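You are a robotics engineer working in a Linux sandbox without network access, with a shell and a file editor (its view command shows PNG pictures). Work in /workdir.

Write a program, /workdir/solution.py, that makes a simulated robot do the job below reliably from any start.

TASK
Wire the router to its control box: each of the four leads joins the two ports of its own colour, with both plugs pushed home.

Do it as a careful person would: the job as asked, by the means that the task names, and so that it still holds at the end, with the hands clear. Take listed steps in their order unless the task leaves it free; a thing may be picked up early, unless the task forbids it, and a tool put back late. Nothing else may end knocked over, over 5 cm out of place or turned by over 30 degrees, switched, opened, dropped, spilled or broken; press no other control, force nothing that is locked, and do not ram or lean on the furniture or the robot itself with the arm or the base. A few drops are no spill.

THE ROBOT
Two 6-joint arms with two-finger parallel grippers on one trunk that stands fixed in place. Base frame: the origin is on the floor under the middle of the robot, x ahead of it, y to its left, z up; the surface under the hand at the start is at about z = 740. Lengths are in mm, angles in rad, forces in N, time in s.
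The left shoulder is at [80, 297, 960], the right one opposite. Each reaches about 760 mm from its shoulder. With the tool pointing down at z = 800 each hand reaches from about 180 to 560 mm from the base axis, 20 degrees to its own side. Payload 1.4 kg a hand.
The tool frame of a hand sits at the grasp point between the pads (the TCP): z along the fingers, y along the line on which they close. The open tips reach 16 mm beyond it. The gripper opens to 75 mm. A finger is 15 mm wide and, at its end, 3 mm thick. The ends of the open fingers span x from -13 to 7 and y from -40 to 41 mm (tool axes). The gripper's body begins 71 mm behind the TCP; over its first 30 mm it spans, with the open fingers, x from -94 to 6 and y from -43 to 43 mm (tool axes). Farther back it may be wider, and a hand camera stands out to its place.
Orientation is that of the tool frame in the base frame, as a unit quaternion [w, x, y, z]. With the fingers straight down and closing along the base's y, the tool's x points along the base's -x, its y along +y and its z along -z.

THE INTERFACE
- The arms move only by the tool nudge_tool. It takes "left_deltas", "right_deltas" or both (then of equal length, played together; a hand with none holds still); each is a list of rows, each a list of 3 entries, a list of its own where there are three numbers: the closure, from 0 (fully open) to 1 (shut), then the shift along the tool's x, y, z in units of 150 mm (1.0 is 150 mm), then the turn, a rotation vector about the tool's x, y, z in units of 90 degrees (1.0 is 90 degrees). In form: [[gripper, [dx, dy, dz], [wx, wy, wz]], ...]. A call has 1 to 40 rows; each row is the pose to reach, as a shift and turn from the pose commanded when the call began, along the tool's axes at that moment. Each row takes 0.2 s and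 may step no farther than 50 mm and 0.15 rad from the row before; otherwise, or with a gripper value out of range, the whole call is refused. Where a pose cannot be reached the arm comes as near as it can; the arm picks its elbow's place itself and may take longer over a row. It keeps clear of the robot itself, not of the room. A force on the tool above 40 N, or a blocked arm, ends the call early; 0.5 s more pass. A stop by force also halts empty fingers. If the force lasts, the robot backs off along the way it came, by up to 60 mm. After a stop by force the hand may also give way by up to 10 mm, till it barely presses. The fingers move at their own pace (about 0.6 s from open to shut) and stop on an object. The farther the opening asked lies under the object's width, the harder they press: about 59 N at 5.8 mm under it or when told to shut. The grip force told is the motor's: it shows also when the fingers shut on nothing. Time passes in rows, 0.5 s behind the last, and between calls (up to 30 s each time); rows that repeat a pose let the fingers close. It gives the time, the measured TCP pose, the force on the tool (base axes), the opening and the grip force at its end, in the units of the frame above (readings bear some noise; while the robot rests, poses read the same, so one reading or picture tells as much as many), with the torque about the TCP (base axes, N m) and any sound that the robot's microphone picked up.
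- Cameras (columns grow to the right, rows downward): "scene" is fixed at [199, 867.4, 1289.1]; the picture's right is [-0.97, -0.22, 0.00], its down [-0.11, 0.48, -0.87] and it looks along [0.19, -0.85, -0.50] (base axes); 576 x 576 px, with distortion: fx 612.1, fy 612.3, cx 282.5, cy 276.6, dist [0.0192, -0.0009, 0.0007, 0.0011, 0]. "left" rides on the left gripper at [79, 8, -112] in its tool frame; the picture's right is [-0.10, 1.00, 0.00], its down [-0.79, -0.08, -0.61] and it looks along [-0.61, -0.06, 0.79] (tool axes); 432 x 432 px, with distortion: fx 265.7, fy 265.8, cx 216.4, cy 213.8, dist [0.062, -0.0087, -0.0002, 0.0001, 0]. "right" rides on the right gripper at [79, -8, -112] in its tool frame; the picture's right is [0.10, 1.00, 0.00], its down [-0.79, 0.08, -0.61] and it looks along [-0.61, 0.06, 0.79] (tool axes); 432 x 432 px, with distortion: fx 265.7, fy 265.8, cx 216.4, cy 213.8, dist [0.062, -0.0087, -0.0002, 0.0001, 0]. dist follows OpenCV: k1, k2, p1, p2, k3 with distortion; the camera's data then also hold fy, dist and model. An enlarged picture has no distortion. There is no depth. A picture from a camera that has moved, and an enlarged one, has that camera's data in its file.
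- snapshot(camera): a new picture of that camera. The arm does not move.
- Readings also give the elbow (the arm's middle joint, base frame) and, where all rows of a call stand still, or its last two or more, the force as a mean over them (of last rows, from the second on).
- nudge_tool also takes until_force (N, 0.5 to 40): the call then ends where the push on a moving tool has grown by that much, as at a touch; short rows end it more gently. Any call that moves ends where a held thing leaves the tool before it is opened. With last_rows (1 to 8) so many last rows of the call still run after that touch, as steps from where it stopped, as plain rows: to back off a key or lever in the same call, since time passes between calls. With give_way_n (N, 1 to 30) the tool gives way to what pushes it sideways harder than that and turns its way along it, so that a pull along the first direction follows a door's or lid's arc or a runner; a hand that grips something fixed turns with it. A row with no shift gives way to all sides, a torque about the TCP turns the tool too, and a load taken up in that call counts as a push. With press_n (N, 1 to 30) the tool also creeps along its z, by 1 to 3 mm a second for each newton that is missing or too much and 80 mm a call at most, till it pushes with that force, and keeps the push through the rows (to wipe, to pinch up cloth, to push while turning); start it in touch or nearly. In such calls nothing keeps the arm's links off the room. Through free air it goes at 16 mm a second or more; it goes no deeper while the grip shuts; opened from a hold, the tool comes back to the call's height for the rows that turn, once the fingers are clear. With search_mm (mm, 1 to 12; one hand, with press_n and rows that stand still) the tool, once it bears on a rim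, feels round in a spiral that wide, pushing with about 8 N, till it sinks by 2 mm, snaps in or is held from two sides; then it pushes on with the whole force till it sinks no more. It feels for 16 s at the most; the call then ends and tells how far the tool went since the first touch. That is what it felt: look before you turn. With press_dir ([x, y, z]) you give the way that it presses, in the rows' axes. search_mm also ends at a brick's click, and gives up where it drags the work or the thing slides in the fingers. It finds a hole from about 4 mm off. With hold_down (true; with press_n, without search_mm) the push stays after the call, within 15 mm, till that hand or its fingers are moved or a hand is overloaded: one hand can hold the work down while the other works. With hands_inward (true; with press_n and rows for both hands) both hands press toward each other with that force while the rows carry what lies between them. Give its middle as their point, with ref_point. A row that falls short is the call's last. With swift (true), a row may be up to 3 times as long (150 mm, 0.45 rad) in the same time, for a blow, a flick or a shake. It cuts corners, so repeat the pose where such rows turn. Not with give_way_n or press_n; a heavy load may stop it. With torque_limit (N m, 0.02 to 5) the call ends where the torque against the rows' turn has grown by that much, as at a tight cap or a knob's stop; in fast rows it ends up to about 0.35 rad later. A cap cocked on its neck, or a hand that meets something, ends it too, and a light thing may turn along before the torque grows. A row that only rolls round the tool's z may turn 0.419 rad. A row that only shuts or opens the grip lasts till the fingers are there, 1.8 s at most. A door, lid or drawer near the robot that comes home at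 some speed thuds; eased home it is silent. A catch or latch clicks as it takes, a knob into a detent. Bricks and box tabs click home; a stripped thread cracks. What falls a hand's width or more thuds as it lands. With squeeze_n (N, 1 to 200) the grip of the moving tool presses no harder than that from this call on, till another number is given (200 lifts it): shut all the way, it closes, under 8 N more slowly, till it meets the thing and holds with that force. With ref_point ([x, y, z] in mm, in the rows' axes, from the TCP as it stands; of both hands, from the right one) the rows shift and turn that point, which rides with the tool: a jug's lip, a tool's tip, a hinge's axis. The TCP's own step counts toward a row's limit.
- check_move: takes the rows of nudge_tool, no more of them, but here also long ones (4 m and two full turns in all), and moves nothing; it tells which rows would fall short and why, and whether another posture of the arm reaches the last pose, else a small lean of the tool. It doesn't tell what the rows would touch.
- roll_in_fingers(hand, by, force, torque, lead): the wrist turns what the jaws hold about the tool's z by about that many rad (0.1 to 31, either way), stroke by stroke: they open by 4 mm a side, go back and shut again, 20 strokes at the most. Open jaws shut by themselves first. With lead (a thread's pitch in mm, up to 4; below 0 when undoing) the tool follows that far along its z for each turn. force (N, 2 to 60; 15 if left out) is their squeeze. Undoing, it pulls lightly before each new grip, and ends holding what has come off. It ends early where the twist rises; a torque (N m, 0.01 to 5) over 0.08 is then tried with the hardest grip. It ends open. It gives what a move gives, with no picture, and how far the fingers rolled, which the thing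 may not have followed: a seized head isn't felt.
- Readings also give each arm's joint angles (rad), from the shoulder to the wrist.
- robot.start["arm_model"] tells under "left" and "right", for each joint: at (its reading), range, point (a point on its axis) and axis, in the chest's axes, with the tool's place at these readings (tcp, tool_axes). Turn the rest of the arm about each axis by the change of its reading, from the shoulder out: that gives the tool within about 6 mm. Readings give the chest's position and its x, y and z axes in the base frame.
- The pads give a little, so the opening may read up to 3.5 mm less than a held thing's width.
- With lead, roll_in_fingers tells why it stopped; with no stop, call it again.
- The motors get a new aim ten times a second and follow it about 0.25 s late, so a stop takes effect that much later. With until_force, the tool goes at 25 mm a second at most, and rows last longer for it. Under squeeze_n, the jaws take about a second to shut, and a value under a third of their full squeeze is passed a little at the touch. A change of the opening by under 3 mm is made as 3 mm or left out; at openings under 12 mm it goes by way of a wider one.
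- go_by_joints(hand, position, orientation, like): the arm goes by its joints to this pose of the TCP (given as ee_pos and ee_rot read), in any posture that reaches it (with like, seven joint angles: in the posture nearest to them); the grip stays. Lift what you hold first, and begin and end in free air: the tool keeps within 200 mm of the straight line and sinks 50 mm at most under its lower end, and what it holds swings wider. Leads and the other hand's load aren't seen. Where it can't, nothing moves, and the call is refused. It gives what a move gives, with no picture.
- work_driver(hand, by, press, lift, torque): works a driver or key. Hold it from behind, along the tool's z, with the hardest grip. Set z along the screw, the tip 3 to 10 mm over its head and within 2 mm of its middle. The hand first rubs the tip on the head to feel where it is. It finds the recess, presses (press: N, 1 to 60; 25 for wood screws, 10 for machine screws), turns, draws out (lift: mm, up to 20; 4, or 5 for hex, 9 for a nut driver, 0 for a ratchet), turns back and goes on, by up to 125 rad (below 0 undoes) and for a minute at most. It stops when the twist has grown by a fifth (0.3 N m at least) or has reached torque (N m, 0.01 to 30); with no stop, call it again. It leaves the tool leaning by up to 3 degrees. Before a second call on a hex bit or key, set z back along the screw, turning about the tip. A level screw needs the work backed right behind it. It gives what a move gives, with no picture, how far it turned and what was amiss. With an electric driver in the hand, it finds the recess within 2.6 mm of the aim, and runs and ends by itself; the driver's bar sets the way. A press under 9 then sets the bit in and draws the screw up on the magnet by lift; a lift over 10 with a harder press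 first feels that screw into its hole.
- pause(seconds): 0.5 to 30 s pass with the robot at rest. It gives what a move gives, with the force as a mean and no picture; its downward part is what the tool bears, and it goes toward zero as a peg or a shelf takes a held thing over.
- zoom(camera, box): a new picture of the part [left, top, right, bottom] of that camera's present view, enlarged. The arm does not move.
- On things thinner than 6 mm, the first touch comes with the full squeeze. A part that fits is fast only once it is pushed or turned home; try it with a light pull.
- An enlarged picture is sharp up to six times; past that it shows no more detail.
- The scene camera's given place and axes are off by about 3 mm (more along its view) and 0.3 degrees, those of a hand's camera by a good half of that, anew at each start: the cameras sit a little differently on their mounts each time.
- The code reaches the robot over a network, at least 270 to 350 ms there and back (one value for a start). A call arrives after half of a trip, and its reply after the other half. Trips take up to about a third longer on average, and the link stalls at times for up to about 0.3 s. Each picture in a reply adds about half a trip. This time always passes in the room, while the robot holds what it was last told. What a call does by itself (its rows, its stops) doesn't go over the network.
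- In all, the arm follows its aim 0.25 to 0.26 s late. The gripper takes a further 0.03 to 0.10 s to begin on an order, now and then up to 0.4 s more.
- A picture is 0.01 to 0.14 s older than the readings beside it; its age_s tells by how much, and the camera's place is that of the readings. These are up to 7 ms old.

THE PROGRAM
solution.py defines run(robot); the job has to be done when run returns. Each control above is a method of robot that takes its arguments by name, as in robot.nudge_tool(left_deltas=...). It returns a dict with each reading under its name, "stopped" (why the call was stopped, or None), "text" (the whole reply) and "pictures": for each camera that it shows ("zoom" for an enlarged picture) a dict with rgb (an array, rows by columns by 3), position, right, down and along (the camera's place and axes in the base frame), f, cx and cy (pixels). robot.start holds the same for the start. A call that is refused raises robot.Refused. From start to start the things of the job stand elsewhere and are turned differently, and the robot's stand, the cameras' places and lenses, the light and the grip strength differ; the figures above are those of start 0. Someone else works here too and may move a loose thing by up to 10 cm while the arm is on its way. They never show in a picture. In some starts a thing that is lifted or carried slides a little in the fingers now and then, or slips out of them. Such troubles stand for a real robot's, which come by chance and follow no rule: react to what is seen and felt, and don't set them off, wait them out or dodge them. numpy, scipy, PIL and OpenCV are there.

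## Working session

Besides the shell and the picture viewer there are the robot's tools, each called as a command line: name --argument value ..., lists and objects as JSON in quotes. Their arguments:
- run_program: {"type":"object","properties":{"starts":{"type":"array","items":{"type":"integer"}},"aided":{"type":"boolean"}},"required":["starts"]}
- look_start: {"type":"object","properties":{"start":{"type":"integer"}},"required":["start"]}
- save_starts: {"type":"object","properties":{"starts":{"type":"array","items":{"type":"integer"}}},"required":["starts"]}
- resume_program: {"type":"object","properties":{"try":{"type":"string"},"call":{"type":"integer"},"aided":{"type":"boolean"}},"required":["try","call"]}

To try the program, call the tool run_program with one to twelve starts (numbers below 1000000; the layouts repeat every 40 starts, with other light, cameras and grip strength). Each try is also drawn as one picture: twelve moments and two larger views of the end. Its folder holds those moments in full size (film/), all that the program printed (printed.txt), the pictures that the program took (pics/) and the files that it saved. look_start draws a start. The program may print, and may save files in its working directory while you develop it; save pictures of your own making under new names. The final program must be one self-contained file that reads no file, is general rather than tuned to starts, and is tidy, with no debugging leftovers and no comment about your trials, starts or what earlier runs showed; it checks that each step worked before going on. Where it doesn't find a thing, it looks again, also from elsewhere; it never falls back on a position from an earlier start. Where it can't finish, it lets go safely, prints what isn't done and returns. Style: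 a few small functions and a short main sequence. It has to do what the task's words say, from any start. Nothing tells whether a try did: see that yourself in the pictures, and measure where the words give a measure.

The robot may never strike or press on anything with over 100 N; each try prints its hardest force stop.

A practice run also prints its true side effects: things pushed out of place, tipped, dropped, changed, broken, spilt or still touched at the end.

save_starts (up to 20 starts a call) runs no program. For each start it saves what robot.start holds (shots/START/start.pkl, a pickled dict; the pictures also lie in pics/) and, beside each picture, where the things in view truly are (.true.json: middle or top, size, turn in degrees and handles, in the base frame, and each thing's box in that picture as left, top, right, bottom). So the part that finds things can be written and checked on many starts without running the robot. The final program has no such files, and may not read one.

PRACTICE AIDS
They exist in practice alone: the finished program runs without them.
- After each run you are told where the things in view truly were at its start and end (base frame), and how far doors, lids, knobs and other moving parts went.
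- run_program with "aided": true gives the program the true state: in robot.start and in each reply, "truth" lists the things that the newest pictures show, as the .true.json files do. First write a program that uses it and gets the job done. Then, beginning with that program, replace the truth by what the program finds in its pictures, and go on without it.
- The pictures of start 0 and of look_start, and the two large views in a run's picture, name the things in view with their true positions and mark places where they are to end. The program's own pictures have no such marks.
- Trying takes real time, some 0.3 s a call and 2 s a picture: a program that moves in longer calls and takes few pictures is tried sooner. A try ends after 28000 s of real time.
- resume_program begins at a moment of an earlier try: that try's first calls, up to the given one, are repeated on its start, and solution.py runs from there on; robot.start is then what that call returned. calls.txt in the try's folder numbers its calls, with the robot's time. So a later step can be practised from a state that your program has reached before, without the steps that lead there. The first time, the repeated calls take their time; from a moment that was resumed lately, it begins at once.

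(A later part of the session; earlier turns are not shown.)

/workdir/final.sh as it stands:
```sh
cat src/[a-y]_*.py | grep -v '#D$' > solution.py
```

run_program --starts '[3003,4003,4043,4083,4123,4163,3021,3028,3031,3033,3034,3036]'

```text
start 3003: the program ran to its end; ended at 882 s after 485 calls; force stops 0; side effects: none; picture: runs/042_start3003/film.png
truly, at the start (base frame, mm): yellow lead middle [371.0, 83.0, 744.0]; yellow plug middle [319.0, 334.0, 748.0], turned 18.0 degrees; yellow plug middle [372.0, -173.0, 748.0], turned -179.0 degrees; red lead middle [377.0, 242.0, 744.0]; red plug middle [365.0, 501.0, 748.0], turned -1.0 degrees; red plug middle [445.0, 0.0, 751.0], turned -146.0 degrees; green lead middle [442.0, 191.0, 743.0]; green plug middle [451.0, 453.0, 748.0], turned -2.0 degrees; green plug middle [435.0, -71.0, 748.0], turned 178.0 degrees; blue lead middle [517.0, 130.0, 743.0]; blue plug middle [505.0, 391.0, 748.0], turned 3.0 degrees; blue plug middle [531.0, -131.0, 748.0], turned -177.0 degrees; side slat middle [460.0, -356.0, 763.0], turned 0.0 degrees; side slat middle [460.0, -318.0, 763.0], turned 0.0 degrees; side slat middle [460.0, -280.0, 763.0], turned 0.0 degrees; handle bar middle [362.0, -540.0, 749.0], turned -90.0 degrees
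truly, at the end (base frame, mm): yellow lead middle [444.0, 165.0, 772.0]; yellow plug middle [523.0, 373.0, 785.0], turned -89.0 degrees; yellow plug middle [523.0, -39.0, 785.0], turned -90.0 degrees; red lead middle [396.0, 214.0, 761.0]; red plug middle [523.0, 327.0, 785.0], turned -90.0 degrees; red plug middle [523.0, 99.0, 785.0], turned -90.0 degrees; green lead middle [405.0, 146.0, 757.0]; green plug middle [525.0, 281.0, 785.0], turned -90.0 degrees; green plug middle [525.0, 7.0, 785.0], turned -90.0 degrees; blue lead middle [429.0, 233.0, 758.0]; blue plug middle [524.0, 419.0, 785.0], turned -89.0 degrees; blue plug middle [524.0, 53.0, 785.0], turned -90.0 degrees; handle bar middle [362.0, -540.0, 749.0], turned -90.0 degrees; side slat middle [460.0, -356.0, 763.0], turned 0.0 degrees; side slat middle [460.0, -318.0, 763.0], turned 0.0 degrees; side slat middle [460.0, -280.0, 763.0], turned 0.0 degrees
All eight plugs are home.

start 4003: the program ran to its end; ended at 899 s after 492 calls; force stops 0; side effects: none; picture: runs/042_start4003/film.png
truly, at the start (base frame, mm): yellow lead middle [371.0, 83.0, 744.0]; yellow plug middle [319.0, 334.0, 748.0], turned 18.0 degrees; yellow plug middle [372.0, -173.0, 748.0], turned -179.0 degrees; red lead middle [377.0, 242.0, 744.0]; red plug middle [365.0, 501.0, 748.0], turned -1.0 degrees; red plug middle [445.0, 0.0, 751.0], turned -146.0 degrees; green lead middle [442.0, 191.0, 743.0]; green plug middle [451.0, 453.0, 748.0], turned -2.0 degrees; green plug middle [435.0, -71.0, 748.0], turned 178.0 degrees; blue lead middle [517.0, 130.0, 743.0]; blue plug middle [505.0, 391.0, 748.0], turned 3.0 degrees; blue plug middle [531.0, -131.0, 748.0], turned -177.0 degrees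; side slat middle [460.0, -356.0, 763.0], turned 0.0 degrees; side slat middle [460.0, -318.0, 763.0], turned 0.0 degrees; side slat middle [460.0, -280.0, 763.0], turned 0.0 degrees; handle bar middle [362.0, -540.0, 749.0], turned -90.0 degrees
truly, at the end (base frame, mm): yellow lead middle [443.0, 165.0, 772.0]; yellow plug middle [523.0, 372.0, 785.0], turned -88.0 degrees; yellow plug middle [523.0, -39.0, 785.0], turned -90.0 degrees; red lead middle [397.0, 215.0, 761.0]; red plug middle [523.0, 327.0, 785.0], turned -90.0 degrees; red plug middle [523.0, 99.0, 785.0], turned -90.0 degrees; green lead middle [405.0, 146.0, 757.0]; green plug middle [525.0, 281.0, 785.0], turned -90.0 degrees; green plug middle [525.0, 7.0, 785.0], turned -91.0 degrees; blue lead middle [429.0, 234.0, 758.0]; blue plug middle [524.0, 419.0, 785.0], turned -90.0 degrees; blue plug middle [524.0, 53.0, 785.0], turned -90.0 degrees; handle bar middle [362.0, -540.0, 749.0], turned -90.0 degrees; side slat middle [460.0, -356.0, 763.0], turned 0.0 degrees; side slat middle [460.0, -318.0, 763.0], turned 0.0 degrees; side slat middle [460.0, -280.0, 763.0], turned 0.0 degrees
All eight plugs are home.

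start 4043: the program ran to its end; ended at 867 s after 486 calls; force stops 0; side effects: none; picture: runs/042_start4043/film.png
truly, at the start (base frame, mm): yellow lead middle [371.0, 83.0, 744.0]; yellow plug middle [319.0, 334.0, 748.0], turned 18.0 degrees; yellow plug middle [372.0, -173.0, 748.0], turned -179.0 degrees; red lead middle [377.0, 242.0, 744.0]; red plug middle [365.0, 501.0, 748.0], turned -1.0 degrees; red plug middle [445.0, 0.0, 751.0], turned -146.0 degrees; green lead middle [442.0, 191.0, 743.0]; green plug middle [451.0, 453.0, 748.0], turned -2.0 degrees; green plug middle [435.0, -71.0, 748.0], turned 178.0 degrees; blue lead middle [517.0, 130.0, 743.0]; blue plug middle [505.0, 391.0, 748.0], turned 3.0 degrees; blue plug middle [531.0, -131.0, 748.0], turned -177.0 degrees; side slat middle [460.0, -356.0, 763.0], turned 0.0 degrees; side slat middle [460.0, -318.0, 763.0], turned 0.0 degrees; side slat middle [460.0, -280.0, 763.0], turned 0.0 degrees; handle bar middle [362.0, -540.0, 749.0], turned -90.0 degrees
truly, at the end (base frame, mm): yellow lead middle [444.0, 166.0, 772.0]; yellow plug middle [523.0, 373.0, 785.0], turned -89.0 degrees; yellow plug middle [523.0, -39.0, 785.0], turned -91.0 degrees; red lead middle [396.0, 215.0, 761.0]; red plug middle [523.0, 327.0, 785.0], turned -90.0 degrees; red plug middle [523.0, 99.0, 785.0], turned -90.0 degrees; green lead middle [405.0, 145.0, 757.0]; green plug middle [525.0, 281.0, 785.0], turned -90.0 degrees; green plug middle [525.0, 7.0, 785.0], turned -89.0 degrees; blue lead middle [429.0, 234.0, 758.0]; blue plug middle [524.0, 419.0, 785.0], turned -90.0 degrees; blue plug middle [524.0, 53.0, 785.0], turned -90.0 degrees; handle bar middle [362.0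, -540.0, 749.0], turned -90.0 degrees; side slat middle [460.0, -356.0, 763.0], turned 0.0 degrees; side slat middle [460.0, -318.0, 763.0], turned 0.0 degrees; side slat middle [460.0, -280.0, 763.0], turned 0.0 degrees
All eight plugs are home.

start 4083: the program ran to its end; ended at 797 s after 464 calls; force stops 0; side effects: none; picture: runs/042_start4083/film.png
truly, at the start (base frame, mm): yellow lead middle [371.0, 83.0, 744.0]; yellow plug middle [319.0, 334.0, 748.0], turned 18.0 degrees; yellow plug middle [372.0, -173.0, 748.0], turned -179.0 degrees; red lead middle [377.0, 242.0, 744.0]; red plug middle [365.0, 501.0, 748.0], turned -1.0 degrees; red plug middle [445.0, 0.0, 751.0], turned -146.0 degrees; green lead middle [442.0, 191.0, 743.0]; green plug middle [451.0, 453.0, 748.0], turned -2.0 degrees; green plug middle [435.0, -71.0, 748.0], turned 178.0 degrees; blue lead middle [517.0, 130.0, 743.0]; blue plug middle [505.0, 391.0, 748.0], turned 3.0 degrees; blue plug middle [531.0, -131.0, 748.0], turned -177.0 degrees; side slat middle [460.0, -356.0, 763.0], turned 0.0 degrees; side slat middle [460.0, -318.0, 763.0], turned 0.0 degrees; side slat middle [460.0, -280.0, 763.0], turned 0.0 degrees; handle bar middle [362.0, -540.0, 749.0], turned -90.0 degrees
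truly, at the end (base frame, mm): yellow lead middle [443.0, 166.0, 772.0]; yellow plug middle [523.0, 373.0, 785.0], turned -89.0 degrees; yellow plug middle [523.0, -38.0, 785.0], turned -92.0 degrees; red lead middle [396.0, 215.0, 761.0]; red plug middle [523.0, 327.0, 785.0], turned -90.0 degrees; red plug middle [523.0, 99.0, 785.0], turned -90.0 degrees; green lead middle [405.0, 146.0, 757.0]; green plug middle [525.0, 281.0, 785.0], turned -90.0 degrees; green plug middle [525.0, 7.0, 785.0], turned -90.0 degrees; blue lead middle [429.0, 234.0, 758.0]; blue plug middle [524.0, 419.0, 785.0], turned -90.0 degrees; blue plug middle [524.0, 53.0, 785.0], turned -90.0 degrees; handle bar middle [362.0, -540.0, 749.0], turned -90.0 degrees; side slat middle [460.0, -356.0, 763.0], turned 0.0 degrees; side slat middle [460.0, -318.0, 763.0], turned 0.0 degrees; side slat middle [460.0, -280.0, 763.0], turned 0.0 degrees
All eight plugs are home.

start 4123: the program ran to its end; ended at 829 s after 487 calls; force stops 0; side effects: none; picture: runs/042_start4123/film.png
truly, at the start (base frame, mm): yellow lead middle [371.0, 83.0, 744.0]; yellow plug middle [319.0, 334.0, 748.0], turned 18.0 degrees; yellow plug middle [372.0, -173.0, 748.0], turned -179.0 degrees; red lead middle [377.0, 242.0, 744.0]; red plug middle [365.0, 501.0, 748.0], turned -1.0 degrees; red plug middle [445.0, 0.0, 751.0], turned -146.0 degrees; green lead middle [442.0, 191.0, 743.0]; green plug middle [451.0, 453.0, 748.0], turned -2.0 degrees; green plug middle [435.0, -71.0, 748.0], turned 178.0 degrees; blue lead middle [517.0, 130.0, 743.0]; blue plug middle [505.0, 391.0, 748.0], turned 3.0 degrees; blue plug middle [531.0, -131.0, 748.0], turned -177.0 degrees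; side slat middle [460.0, -356.0, 763.0], turned 0.0 degrees; side slat middle [460.0, -318.0, 763.0], turned 0.0 degrees; side slat middle [460.0, -280.0, 763.0], turned 0.0 degrees; handle bar middle [362.0, -540.0, 749.0], turned -90.0 degrees
truly, at the end (base frame, mm): yellow lead middle [443.0, 164.0, 772.0]; yellow plug middle [523.0, 372.0, 785.0], turned -88.0 degrees; yellow plug middle [523.0, -39.0, 785.0], turned -90.0 degrees; red lead middle [396.0, 215.0, 761.0]; red plug middle [523.0, 327.0, 785.0], turned -90.0 degrees; red plug middle [523.0, 99.0, 785.0], turned -90.0 degrees; green lead middle [405.0, 145.0, 757.0]; green plug middle [525.0, 281.0, 785.0], turned -90.0 degrees; green plug middle [525.0, 7.0, 785.0], turned -90.0 degrees; blue lead middle [428.0, 233.0, 758.0]; blue plug middle [524.0, 419.0, 785.0], turned -89.0 degrees; blue plug middle [524.0, 53.0, 785.0], turned -91.0 degrees; handle bar middle [362.0, -540.0, 749.0], turned -90.0 degrees; side slat middle [460.0, -356.0, 763.0], turned 0.0 degrees; side slat middle [460.0, -318.0, 763.0], turned 0.0 degrees; side slat middle [460.0, -280.0, 763.0], turned 0.0 degrees
All eight plugs are home.

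start 4163: the program ran to its end; ended at 846 s after 475 calls; force stops 0; side effects: none; picture: runs/042_start4163/film.png
truly, at the start (base frame, mm): yellow lead middle [371.0, 83.0, 744.0]; yellow plug middle [319.0, 334.0, 748.0], turned 18.0 degrees; yellow plug middle [372.0, -173.0, 748.0], turned -179.0 degrees; red lead middle [377.0, 242.0, 744.0]; red plug middle [365.0, 501.0, 748.0], turned -1.0 degrees; red plug middle [445.0, 0.0, 751.0], turned -146.0 degrees; green lead middle [442.0, 191.0, 743.0]; green plug middle [451.0, 453.0, 748.0], turned -2.0 degrees; green plug middle [435.0, -71.0, 748.0], turned 178.0 degrees; blue lead middle [517.0, 130.0, 743.0]; blue plug middle [505.0, 391.0, 748.0], turned 3.0 degrees; blue plug middle [531.0, -131.0, 748.0], turned -177.0 degrees; side slat middle [460.0, -356.0, 763.0], turned 0.0 degrees; side slat middle [460.0, -318.0, 763.0], turned 0.0 degrees; side slat middle [460.0, -280.0, 763.0], turned 0.0 degrees; handle bar middle [362.0, -540.0, 749.0], turned -90.0 degrees
truly, at the end (base frame, mm): yellow lead middle [443.0, 165.0, 772.0]; yellow plug middle [523.0, 372.0, 785.0], turned -88.0 degrees; yellow plug middle [523.0, -39.0, 785.0], turned -91.0 degrees; red lead middle [396.0, 215.0, 761.0]; red plug middle [523.0, 327.0, 785.0], turned -90.0 degrees; red plug middle [523.0, 99.0, 785.0], turned -90.0 degrees; green lead middle [405.0, 145.0, 757.0]; green plug middle [525.0, 281.0, 785.0], turned -90.0 degrees; green plug middle [525.0, 7.0, 785.0], turned -90.0 degrees; blue lead middle [429.0, 233.0, 758.0]; blue plug middle [524.0, 418.0, 785.0], turned -89.0 degrees; blue plug middle [524.0, 53.0, 785.0], turned -90.0 degrees; handle bar middle [362.0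, -540.0, 749.0], turned -90.0 degrees; side slat middle [460.0, -356.0, 763.0], turned 0.0 degrees; side slat middle [460.0, -318.0, 763.0], turned 0.0 degrees; side slat middle [460.0, -280.0, 763.0], turned 0.0 degrees
All eight plugs are home.

start 3021: the program ran to its end; ended at 725 s after 439 calls; force stops 0; side effects: none; picture: runs/042_start3021/film.png
truly, at the start (base frame, mm): yellow lead middle [296.0, 39.0, 743.0]; yellow plug middle [284.0, 296.0, 748.0], turned 2.0 degrees; yellow plug middle [318.0, -219.0, 748.0], turned -176.0 degrees; red lead middle [318.0, 133.0, 744.0]; red plug middle [307.0, 391.0, 748.0], turned 1.0 degrees; red plug middle [319.0, -123.0, 748.0], turned -176.0 degrees; green lead middle [435.0, 35.0, 745.0]; green plug middle [401.0, 292.0, 748.0], turned 5.0 degrees; green plug middle [451.0, -223.0, 748.0], turned -176.0 degrees; blue lead middle [418.0, 111.0, 743.0]; blue plug middle [426.0, 371.0, 748.0], turned -3.0 degrees; blue plug middle [424.0, -147.0, 748.0], turned -170.0 degrees; short divider middle [430.0, -279.0, 789.0], turned 0.0 degrees; short divider middle [430.0, -325.0, 789.0], turned 0.0 degrees; side slat middle [410.0, -380.0, 763.0], turned 0.0 degrees; side slat middle [410.0, -418.0, 763.0], turned 0.0 degrees
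truly, at the end (base frame, mm): yellow lead middle [394.0, 64.0, 776.0]; yellow plug middle [473.0, 273.0, 785.0], turned -89.0 degrees; yellow plug middle [473.0, -139.0, 785.0], turned -90.0 degrees; red lead middle [347.0, 112.0, 759.0]; red plug middle [473.0, 227.0, 785.0], turned -90.0 degrees; red plug middle [473.0, -1.0, 785.0], turned -90.0 degrees; green lead middle [371.0, 32.0, 759.0]; green plug middle [475.0, 181.0, 785.0], turned -90.0 degrees; green plug middle [475.0, -93.0, 785.0], turned -90.0 degrees; blue lead middle [379.0, 130.0, 758.0]; blue plug middle [474.0, 319.0, 785.0], turned -90.0 degrees; blue plug middle [474.0, -47.0, 785.0], turned -89.0 degrees; side slat middle [410.0, -456.0, 763.0], turned 0.0 degrees; side slat middle [410.0, -418.0, 763.0], turned 0.0 degrees; side slat middle [410.0, -380.0, 763.0], turned 0.0 degrees; short divider middle [430.0, -325.0, 789.0], turned 0.0 degrees
All eight plugs are home.

start 3028: the program ran to its end; ended at 766 s after 451 calls; force stops 0; side effects: none; picture: runs/042_start3028/film.png
truly, at the start (base frame, mm): yellow lead middle [333.0, 20.0, 743.0]; yellow plug middle [329.0, 279.0, 748.0], turned 1.0 degrees; yellow plug middle [337.0, -240.0, 748.0], turned -179.0 degrees; red lead middle [393.0, 45.0, 743.0]; red plug middle [399.0, 305.0, 748.0], turned -1.0 degrees; red plug middle [387.0, -215.0, 748.0], turned 179.0 degrees; green lead middle [442.0, 36.0, 743.0]; green plug middle [440.0, 298.0, 748.0], turned 0.0 degrees; green plug middle [444.0, -226.0, 748.0], turned -180.0 degrees; blue lead middle [495.0, 25.0, 743.0]; blue plug middle [502.0, 286.0, 748.0], turned -1.0 degrees; blue plug middle [490.0, -237.0, 748.0], turned 179.0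 degrees; short divider middle [480.0, -379.0, 789.0], turned 0.0 degrees; short divider middle [480.0, -425.0, 789.0], turned 0.0 degrees; side slat middle [460.0, -480.0, 763.0], turned 0.0 degrees
truly, at the end (base frame, mm): yellow lead middle [439.0, -30.0, 772.0]; yellow plug middle [523.0, 172.0, 785.0], turned -88.0 degrees; yellow plug middle [523.0, -239.0, 785.0], turned -91.0 degrees; red lead middle [399.0, 17.0, 758.0]; red plug middle [523.0, 127.0, 785.0], turned -90.0 degrees; red plug middle [523.0, -101.0, 785.0], turned -90.0 degrees; green lead middle [417.0, -59.0, 762.0]; green plug middle [525.0, 81.0, 785.0], turned -91.0 degrees; green plug middle [525.0, -193.0, 785.0], turned -74.0 degrees; blue lead middle [432.0, 33.0, 758.0]; blue plug middle [524.0, 219.0, 785.0], turned -90.0 degrees; blue plug middle [525.0, -147.0, 785.0], turned -90.0 degrees; short divider middle [480.0, -425.0, 789.0], turned 0.0 degrees; side slat middle [460.0, -480.0, 763.0], turned 0.0 degrees; side slat middle [460.0, -518.0, 763.0], turned 0.0 degrees; short divider middle [480.0, -379.0, 789.0], turned 0.0 degrees
All eight plugs are home.

start 3031: the program ran to its end; ended at 761 s after 451 calls; force stops 0; side effects: none; picture: runs/042_start3031/film.png
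truly, at the start (base frame, mm): yellow lead middle [284.0, -14.0, 743.0]; yellow plug middle [287.0, 245.0, 748.0], turned -1.0 degrees; yellow plug middle [281.0, -274.0, 748.0], turned 179.0 degrees; red lead middle [325.0, -14.0, 743.0]; red plug middle [333.0, 245.0, 748.0], turned -2.0 degrees; red plug middle [318.0, -274.0, 748.0], turned 178.0 degrees; green lead middle [388.0, -5.0, 743.0]; green plug middle [377.0, 256.0, 748.0], turned 3.0 degrees; green plug middle [400.0, -267.0, 748.0], turned -177.0 degrees; blue lead middle [438.0, -1.0, 743.0]; blue plug middle [440.0, 260.0, 748.0], turned 0.0 degrees; blue plug middle [439.0, -263.0, 748.0], turned 180.0 degrees; short divider middle [430.0, -379.0, 789.0], turned 0.0 degrees; short divider middle [430.0, -425.0, 789.0], turned 0.0 degrees; side slat middle [410.0, -480.0, 763.0], turned 0.0 degrees
truly, at the end (base frame, mm): yellow lead middle [393.0, -35.0, 776.0]; yellow plug middle [473.0, 173.0, 785.0], turned -89.0 degrees; yellow plug middle [473.0, -239.0, 785.0], turned -90.0 degrees; red lead middle [347.0, 15.0, 760.0]; red plug middle [473.0, 127.0, 785.0], turned -90.0 degrees; red plug middle [473.0, -101.0, 785.0], turned -90.0 degrees; green lead middle [354.0, -54.0, 759.0]; green plug middle [475.0, 81.0, 785.0], turned -90.0 degrees; green plug middle [475.0, -193.0, 785.0], turned -90.0 degrees; blue lead middle [379.0, 34.0, 758.0]; blue plug middle [474.0, 219.0, 785.0], turned -90.0 degrees; blue plug middle [474.0, -147.0, 785.0], turned -90.0 degrees; short divider middle [430.0, -425.0, 789.0], turned 0.0 degrees; side slat middle [410.0, -480.0, 763.0], turned 0.0 degrees; side slat middle [410.0, -518.0, 763.0], turned 0.0 degrees; short divider middle [430.0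, -379.0, 789.0], turned 0.0 degrees
All eight plugs are home.

start 3033: the program ran to its end; ended at 1264 s after 686 calls; force stops 0; side effects: none; picture: runs/042_start3033/film.png
truly, at the start (base frame, mm): yellow lead middle [301.0, 148.0, 743.0]; yellow plug middle [295.0, 408.0, 748.0], turned -1.0 degrees; yellow plug middle [309.0, -112.0, 748.0], turned -179.0 degrees; red lead middle [323.0, 224.0, 743.0]; red plug middle [309.0, 483.0, 748.0], turned 3.0 degrees; red plug middle [335.0, -36.0, 748.0], turned -177.0 degrees; green lead middle [425.0, 212.0, 743.0]; green plug middle [471.0, 470.0, 748.0], turned -10.0 degrees; green plug middle [381.0, -46.0, 748.0], turned 170.0 degrees; blue lead middle [458.0, 129.0, 743.0]; blue plug middle [442.0, 389.0, 748.0], turned 6.0 degrees; blue plug middle [464.0, -131.0, 748.0], turned -176.0 degrees; short divider middle [430.0, -179.0, 789.0], turned 0.0 degrees; short divider middle [430.0, -225.0, 789.0], turned 0.0 degrees; side slat middle [410.0, -280.0, 763.0], turned 0.0 degrees; side slat middle [410.0, -318.0, 763.0], turned 0.0 degrees
truly, at the end (base frame, mm): yellow lead middle [397.0, 174.0, 774.0]; yellow plug middle [472.0, 372.0, 785.0], turned -86.0 degrees; yellow plug middle [472.0, -37.0, 785.0], turned -94.0 degrees; red lead middle [348.0, 213.0, 757.0]; red plug middle [473.0, 327.0, 785.0], turned -90.0 degrees; red plug middle [473.0, 99.0, 785.0], turned -90.0 degrees; green lead middle [389.0, 150.0, 769.0]; green plug middle [475.0, 281.0, 785.0], turned -90.0 degrees; green plug middle [475.0, 7.0, 785.0], turned -23.0 degrees; blue lead middle [379.0, 242.0, 758.0]; blue plug middle [474.0, 419.0, 785.0], turned -90.0 degrees; blue plug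 middle [474.0, 53.0, 785.0], turned -90.0 degrees; handle bar middle [312.0, -540.0, 749.0], turned -90.0 degrees; side slat middle [410.0, -356.0, 763.0], turned 0.0 degrees; side slat middle [410.0, -318.0, 763.0], turned 0.0 degrees; caddy floor middle [465.0, -540.0, 749.0], turned -90.0 degrees
All eight plugs are home.

start 3034: the program ran to its end; ended at 867 s after 501 calls; force stops 0; side effects: none; picture: runs/042_start3034/film.png
truly, at the start (base frame, mm): yellow lead middle [364.0, 16.0, 744.0]; yellow plug middle [332.0, 270.0, 748.0], turned -3.0 degrees; yellow plug middle [380.0, -237.0, 748.0], turned 168.0 degrees; red lead middle [371.0, -2.0, 743.0]; red plug middle [396.0, 256.0, 748.0], turned 4.0 degrees; red plug middle [331.0, -259.0, 748.0], turned 173.0 degrees; green lead middle [436.0, 45.0, 743.0]; green plug middle [440.0, 307.0, 748.0], turned -1.0 degrees; green plug middle [433.0, -217.0, 748.0], turned 179.0 degrees; blue lead middle [499.0, 80.0, 743.0]; blue plug middle [484.0, 341.0, 748.0], turned 4.0 degrees; blue plug middle [518.0, -181.0, 748.0], turned -176.0 degrees; side slat middle [460.0, -418.0, 763.0], turned 0.0 degrees; side slat middle [460.0, -456.0, 763.0], turned 0.0 degrees; side slat middle [460.0, -380.0, 763.0], turned 0.0 degrees; short divider middle [480.0, -325.0, 789.0], turned 0.0 degrees
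truly, at the end (base frame, mm): yellow lead middle [444.0, 65.0, 773.0]; yellow plug middle [523.0, 272.0, 785.0], turned -89.0 degrees; yellow plug middle [523.0, -139.0, 785.0], turned -90.0 degrees; red lead middle [396.0, 114.0, 760.0]; red plug middle [523.0, 227.0, 785.0], turned -90.0 degrees; red plug middle [522.0, 0.0, 785.0], turned -91.0 degrees; green lead middle [405.0, 46.0, 758.0]; green plug middle [525.0, 181.0, 785.0], turned -90.0 degrees; green plug middle [525.0, -93.0, 785.0], turned -90.0 degrees; blue lead middle [430.0, 135.0, 757.0]; blue plug middle [524.0, 319.0, 785.0], turned -90.0 degrees; blue plug middle [524.0, -47.0, 785.0], turned -90.0 degrees; side slat middle [460.0, -456.0, 763.0], turned 0.0 degrees; side slat middle [460.0, -418.0, 763.0], turned 0.0 degrees; side slat middle [460.0, -380.0, 763.0], turned 0.0 degrees; handle bar middle [362.0, -640.0, 749.0], turned -90.0 degrees
All eight plugs are home.

start 3036: the program ran to its end; ended at 793 s after 479 calls; force stops 0; side effects: none; picture: runs/042_start3036/film.png
truly, at the start (base frame, mm): yellow lead middle [288.0, 134.0, 743.0]; yellow plug middle [290.0, 394.0, 748.0], turned 0.0 degrees; yellow plug middle [285.0, -126.0, 748.0], turned 177.0 degrees; red lead middle [340.0, 105.0, 743.0]; red plug middle [354.0, 364.0, 748.0], turned -3.0 degrees; red plug middle [327.0, -154.0, 748.0], turned 177.0 degrees; green lead middle [312.0, 7.0, 743.0]; green plug middle [324.0, 269.0, 748.0], turned -3.0 degrees; green plug middle [298.0, -255.0, 748.0], turned 174.0 degrees; blue lead middle [448.0, 100.0, 743.0]; blue plug middle [433.0, 361.0, 748.0], turned 4.0 degrees; blue plug middle [466.0, -161.0, 748.0], turned -176.0 degrees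; short divider middle [430.0, -279.0, 789.0], turned 0.0 degrees; short divider middle [430.0, -325.0, 789.0], turned 0.0 degrees; side slat middle [410.0, -380.0, 763.0], turned 0.0 degrees; side slat middle [410.0, -418.0, 763.0], turned 0.0 degrees
truly, at the end (base frame, mm): yellow lead middle [390.0, 63.0, 766.0]; yellow plug middle [473.0, 272.0, 785.0], turned -88.0 degrees; yellow plug middle [473.0, -138.0, 785.0], turned -92.0 degrees; red lead middle [361.0, 105.0, 761.0]; red plug middle [473.0, 227.0, 785.0], turned -90.0 degrees; red plug middle [473.0, -1.0, 785.0], turned -91.0 degrees; green lead middle [373.0, 25.0, 761.0]; green plug middle [475.0, 181.0, 785.0], turned -90.0 degrees; green plug middle [475.0, -93.0, 785.0], turned -90.0 degrees; blue lead middle [380.0, 135.0, 757.0]; blue plug middle [474.0, 319.0, 785.0], turned -90.0 degrees; blue plug middle [475.0, -47.0, 785.0], turned -90.0 degrees; side slat middle [410.0, -456.0, 763.0], turned 0.0 degrees; side slat middle [410.0, -418.0, 763.0], turned 0.0 degrees; side slat middle [410.0, -380.0, 763.0], turned 0.0 degrees; short divider middle [430.0, -325.0, 789.0], turned 0.0 degrees
All eight plugs are home.
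```

```bash
cd /workdir; mkdir -p tmp/src_v9 && cp src/* tmp/src_v9/; sh final.sh; cp solution.py tmp/final_v9.py; for d in runs/042_*; do echo "== $d $(grep -h '^order' $d/log.txt | tr -d "',")"; grep "box:" $d/log.txt; done; grep -n "=====\|box:\|snap\|pop\|STOP\|panel [a-z]* [01]" runs/042_start3033/log.txt | cut -c1-190 | tail -60
```

```text
== runs/042_start3003 order [bl br gl rr gr yl rl yr]
blue plug, left box: the plug needs a better place for a firm grasp
red plug, right box: the fingers did not shut on the plug
== runs/042_start3021 order [gl bl br gr rl rr yl yr]
== runs/042_start3028 order [bl br gl gr rl rr yl yr]
blue plug, left box: the plug needs a better place for a firm grasp
== runs/042_start3031 order [bl br gl gr rl rr yl yr]
== runs/042_start3033 order [gl gr bl br rl rr yl yr]
green plug, left box: the plug needs a better place for a firm grasp
blue plug, right box: the fingers did not shut on the plug
blue plug, right box: the fingers do not get down beside the plug
blue plug, right box: the plug is not clearly seen in the fingers
blue plug, right box: the plug does not lie flat between the fingers
blue plug, right box: the fingers did not shut on the plug
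blue plug, right box: another lead is caught between the fingers
== runs/042_start3034 order [gl rl bl br gr rr yl yr]
blue plug, left box: the box may have stopped the fingers short
blue plug, right box: the box may have stopped the fingers short
== runs/042_start3036 order [bl br rl rr gl gr yl yr]
yellow plug, right box: the plug needs a better place for a firm grasp
== runs/042_start4003 order [bl br gl rr gr yl rl yr]
blue plug, left box: the plug is not clearly seen in the fingers
red plug, right box: the fingers do not get down beside the plug
== runs/042_start4043 order [bl br gl rr gr yl rl yr]
blue plug, left box: the plug is not clearly seen in the fingers
== runs/042_start4083 order [bl br gl rr gr yl rl yr]
blue plug, left box: the plug needs a better place for a firm grasp
== runs/042_start4123 order [bl br gl rr gr yl rl yr]
blue plug, left box: the plug needs a better place for a firm grasp
== runs/042_start4163 order [bl br gl rr gr yl rl yr]
blue plug, left box: the plug is not clearly seen in the fingers
1:[1] panel red 1.0 (492.4 33.9 785.0 | 0.0 0.1 1.4)
2:[2] panel blue 1.0 (490.0 353.8 785.0 | 0.0 0.1 1.5)
3:[3] panel red 1.0 (489.5 33.7 785.0 | -0.0 0.6 1.9)
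4:[4] panel blue 1.0 (490.1 354.1 785.0 | 0.0 0.1 1.5)
6:===== green left 7
7:[5] panel blue 1.0 (490.1 354.4 785.0 | -0.0 0.0 1.5)
20:green plug, left box: the plug needs a better place for a firm grasp
21:===== green left 7
22:[11] panel blue 1.0 (490.0 354.6 785.0 | 0.0 0.0 1.7)
54:228s l STOP [] F [-2. -0.  1.] w 14.8 stopped in row 7 (left hand): the arm was blocked; the commanded pose is now the measured one snap
55:[33] 228s l tip (15.0 0.3 0.1 | 0.0 0.0 -0.2) 0.51 F [-2. -0.  1.] w 14.8 stopped in row 7 (left hand): the arm was blocked; the commanded pose is now the measured one snap
56:===== green right 7
57:[34] panel red 1.0 (489.1 33.2 785.0 | 0.0 0.7 1.9)
87:325s l tip (14.3 -0.1 0.0 | 0.1 -0.2 -0.1) 0.63 F [-27.   7.   1.] w 15.2  snap
88:===== blue left 7
89:[55] green 0.55 -0.1; panel blue 0.97 (490.0 354.6 785.0 | 0.0 0.0 1.6)
119:414s l STOP [] F [-1.  0.  1.] w 16.6 stopped in row 7 (left hand): the arm was blocked; the commanded pose is now the measured one snap
120:[75] 414s l tip (13.7 0.1 -0.3 | 0.2 0.1 -0.3) 0.50 F [-1.  0.  1.] w 16.6 stopped in row 7 (left hand): the arm was blocked; the commanded pose is now the measured one snap
121:===== blue right 7
122:[76] green 0.63 -0.2; panel red 0.98 (489.8 33.3 785.0 | -0.0 0.6 1.8)
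133:blue plug, right box: the fingers did not shut on the plug
134:===== blue right 7
135:[81] green 0.79 0.5; panel red 0.98 (489.1 33.6 785.0 | -0.0 0.7 1.8)
146:blue plug, right box: the fingers do not get down beside the plug
147:===== blue right 10
148:[86] green 0.68 2.2; panel red 0.98 (489.0 33.5 785.0 | 0.0 0.7 1.9)
161:blue plug, right box: the plug is not clearly seen in the fingers
162:===== blue right 4
163:[92] green 0.83 2.7; panel red 0.98 (488.9 33.6 785.0 | 0.0 0.8 1.9)
175:blue plug, right box: the plug does not lie flat between the fingers
176:===== blue right 13
177:[97] green 0.82 2.7; panel red 0.98 (489.1 33.5 785.0 | -0.0 0.7 1.9)
188:blue plug, right box: the fingers did not shut on the plug
189:===== red left 7
190:[102] green 0.55 0.0; blue 0.56 -0.2; panel blue 0.95 (490.2 355.0 785.0 | -0.0 -0.1 1.6)
215:766s l STOP [] F [-1.  0. -0.] w 14.8 stopped in row 8 (left hand): the arm was blocked; the commanded pose is now the measured one snap
216:[118] 766s l tip (10.5 0.3 0.1 | 0.7 0.1 0.4) 0.61 F [-1.  0. -0.] w 14.8 stopped in row 8 (left hand): the arm was blocked; the commanded pose is now the measured one snap
217:===== red right 7
218:[119] green 0.88 2.7; panel red 0.98 (488.9 33.9 785.0 | -0.0 0.7 1.9)
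246:851s l tip (10.4 0.0 -0.1 | -0.2 0.4 0.5) 0.51 F [-26.   5.   0.] w 14.8  snap
247:===== yellow left 7
248:[137] red 0.68 -0.6; green 0.52 -0.2; blue 0.54 -0.2; panel blue 0.92 (489.8 355.3 785.0 | -0.0 0.1 1.6)
272:927s l STOP [] F [-2.  0.  1.] w 14.8 stopped in row 7 (left hand): the arm was blocked; the commanded pose is now the measured one snap
273:[152] 927s l tip (10.5 0.2 -0.1 | 0.3 0.2 -0.0) 0.59 F [-2.  0.  1.] w 14.8 stopped in row 7 (left hand): the arm was blocked; the commanded pose is now the measured one snap
274:===== yellow right 7
275:[153] red 0.63 -0.6; green 0.79 2.8; panel red 0.95 (489.1 33.5 785.0 | 0.0 0.7 1.8)
303:1011s l tip (9.8 0.3 0.3 | -0.6 -0.2 -0.4) 0.43 F [-30.  11.   1.] w 14.8  snap
304:[171] yellow 0.74 -0.5; red 0.75 -0.5; green 0.52 -0.1; blue 0.65 -0.2; panel blue 0.89 (489.4 354.9 785.0 | -0.0 0.3 1.6)
305:[172] yellow 0.77 0.1; red 0.61 -0.5; green 0.84 2.9; panel red 0.92 (488.9 33.7 785.0 | -0.0 0.9 1.8)
306:===== green right 7
307:[173] yellow 0.77 0.0; red 0.66 -0.3; green 0.82 2.7; panel red 0.92 (490.1 31.2 785.0 | 0.0 0.9 1.6)
318:===== blue right 7
319:[182] yellow 0.73 0.0; red 0.63 -0.4; green 0.68 0.2; panel red 0.92 (489.1 32.5 785.0 | -0.0 0.9 1.7)
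332:blue plug, right box: another lead is caught between the fingers
333:===== blue right 7
334:[188] yellow 0.76 0.7; red 0.66 -0.4; green 0.66 0.2; panel red 0.92 (488.9 33.4 785.0 | -0.0 0.9 1.9)
366:1230s l tip (12.7 0.3 0.2 | -1.1 -1.0 -0.0) 0.55 F [-28.   4.   1.] w 16.6  snap
367:[210] yellow 0.69 0.1; red 0.75 0.0; green 0.52 -0.3; blue 0.61 0.1; panel blue 0.88 (489.9 354.6 785.0 | -0.0 0.3 1.6)
368:[211] yellow 0.78 0.9; red 0.80 0.1; green 0.62 0.6; blue 0.67 0.4; panel red 0.89 (488.8 33.2 785.0 | -0.0 0.7 1.8)
```

View /workdir/runs/042_start3033/film.png

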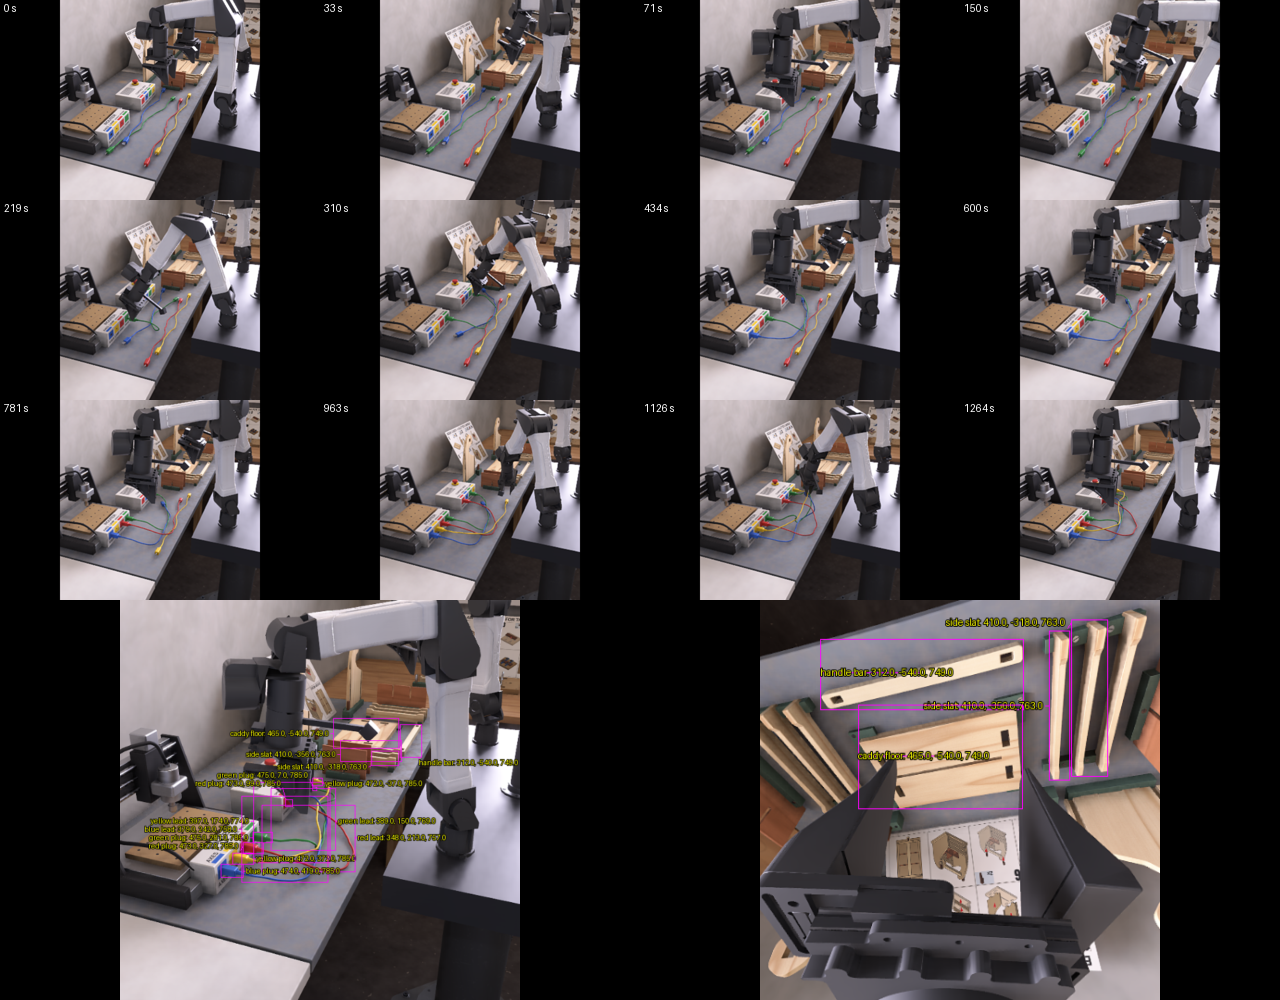

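```bash
cd /workdir; cmp solution.py tmp/final_v9.py && echo same; wc -l solution.py; awk 'length>120' solution.py | wc -l; python3 -m pyflakes solution.py 2>&1 | head; grep -n "#" solution.py | head -100
```

```text
same
1187 solution.py
0
python3.13: No module named pyflakes
22:# ---------------------------------------------------------------- geometry
104:# ---------------------------------------------------------------- pictures
106:COLOURS = {  # hue, its tolerance (degrees), least saturation
208:# ---------------------------------------------------------------- the things
209:# A plug's frame sits in the middle of its body's front face, a port's in its mouth; x points inward.
218:HOME_GAPS = (0.8, 1.3, 1.3, 1.3)  # how far a plug may seem to stand out, check by check
356:    level = cv2.morphologyEx(sample(mask, view.pixels(grid)), cv2.MORPH_CLOSE, disc)  # fills in glare
383:# ---------------------------------------------------------------- the arms
386:STAND_FRONT = 207.0  # with the hand at the table, its camera has to stay ahead of the robot's stand
387:STIFFNESS = np.array([80, 80, 80, 10, 10, 10]) * 1e3  # of the joints, N mm / rad
388:FLEX = 1e-3  # how far the hand tips up per newton of push, rad
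389:CARE = np.array([0.4, 1, 1, 30, 30, 30])  # how much a plug's errors count, per mm and rad
555:# ---------------------------------------------------------------- finding things
621:        for out, play in ((0, 0), (4, 0), (4, 1), (8, 1), (12, 1)):  # a plug that stands out may droop
704:            first += lying(order[-1:], 220, 0, 60)  # the slackest lead's loop will swing out this far
731:# ---------------------------------------------------------------- taking a plug and laying it down
733:GRASP = hand_pose((-24, 0, 12.5), 0, np.radians(32))  # the tool in the frame of the plug it holds
734:ROLLS = [MIDDLE @ pose(7 * Z, 0.2 * Y) @ pose(turn=roll * X) @ inv(MIDDLE) for roll in (1.1, -1.1)]  # to tip it over
856:        arm.tried.append(plug @ way.pose)  # so that the next look is from elsewhere
858:    if norm(gap(plug, upright(arm, seen))[:2]) > 35:  # it has been moved
935:# ---------------------------------------------------------------- plugging in
1110:# ---------------------------------------------------------------- the job
```

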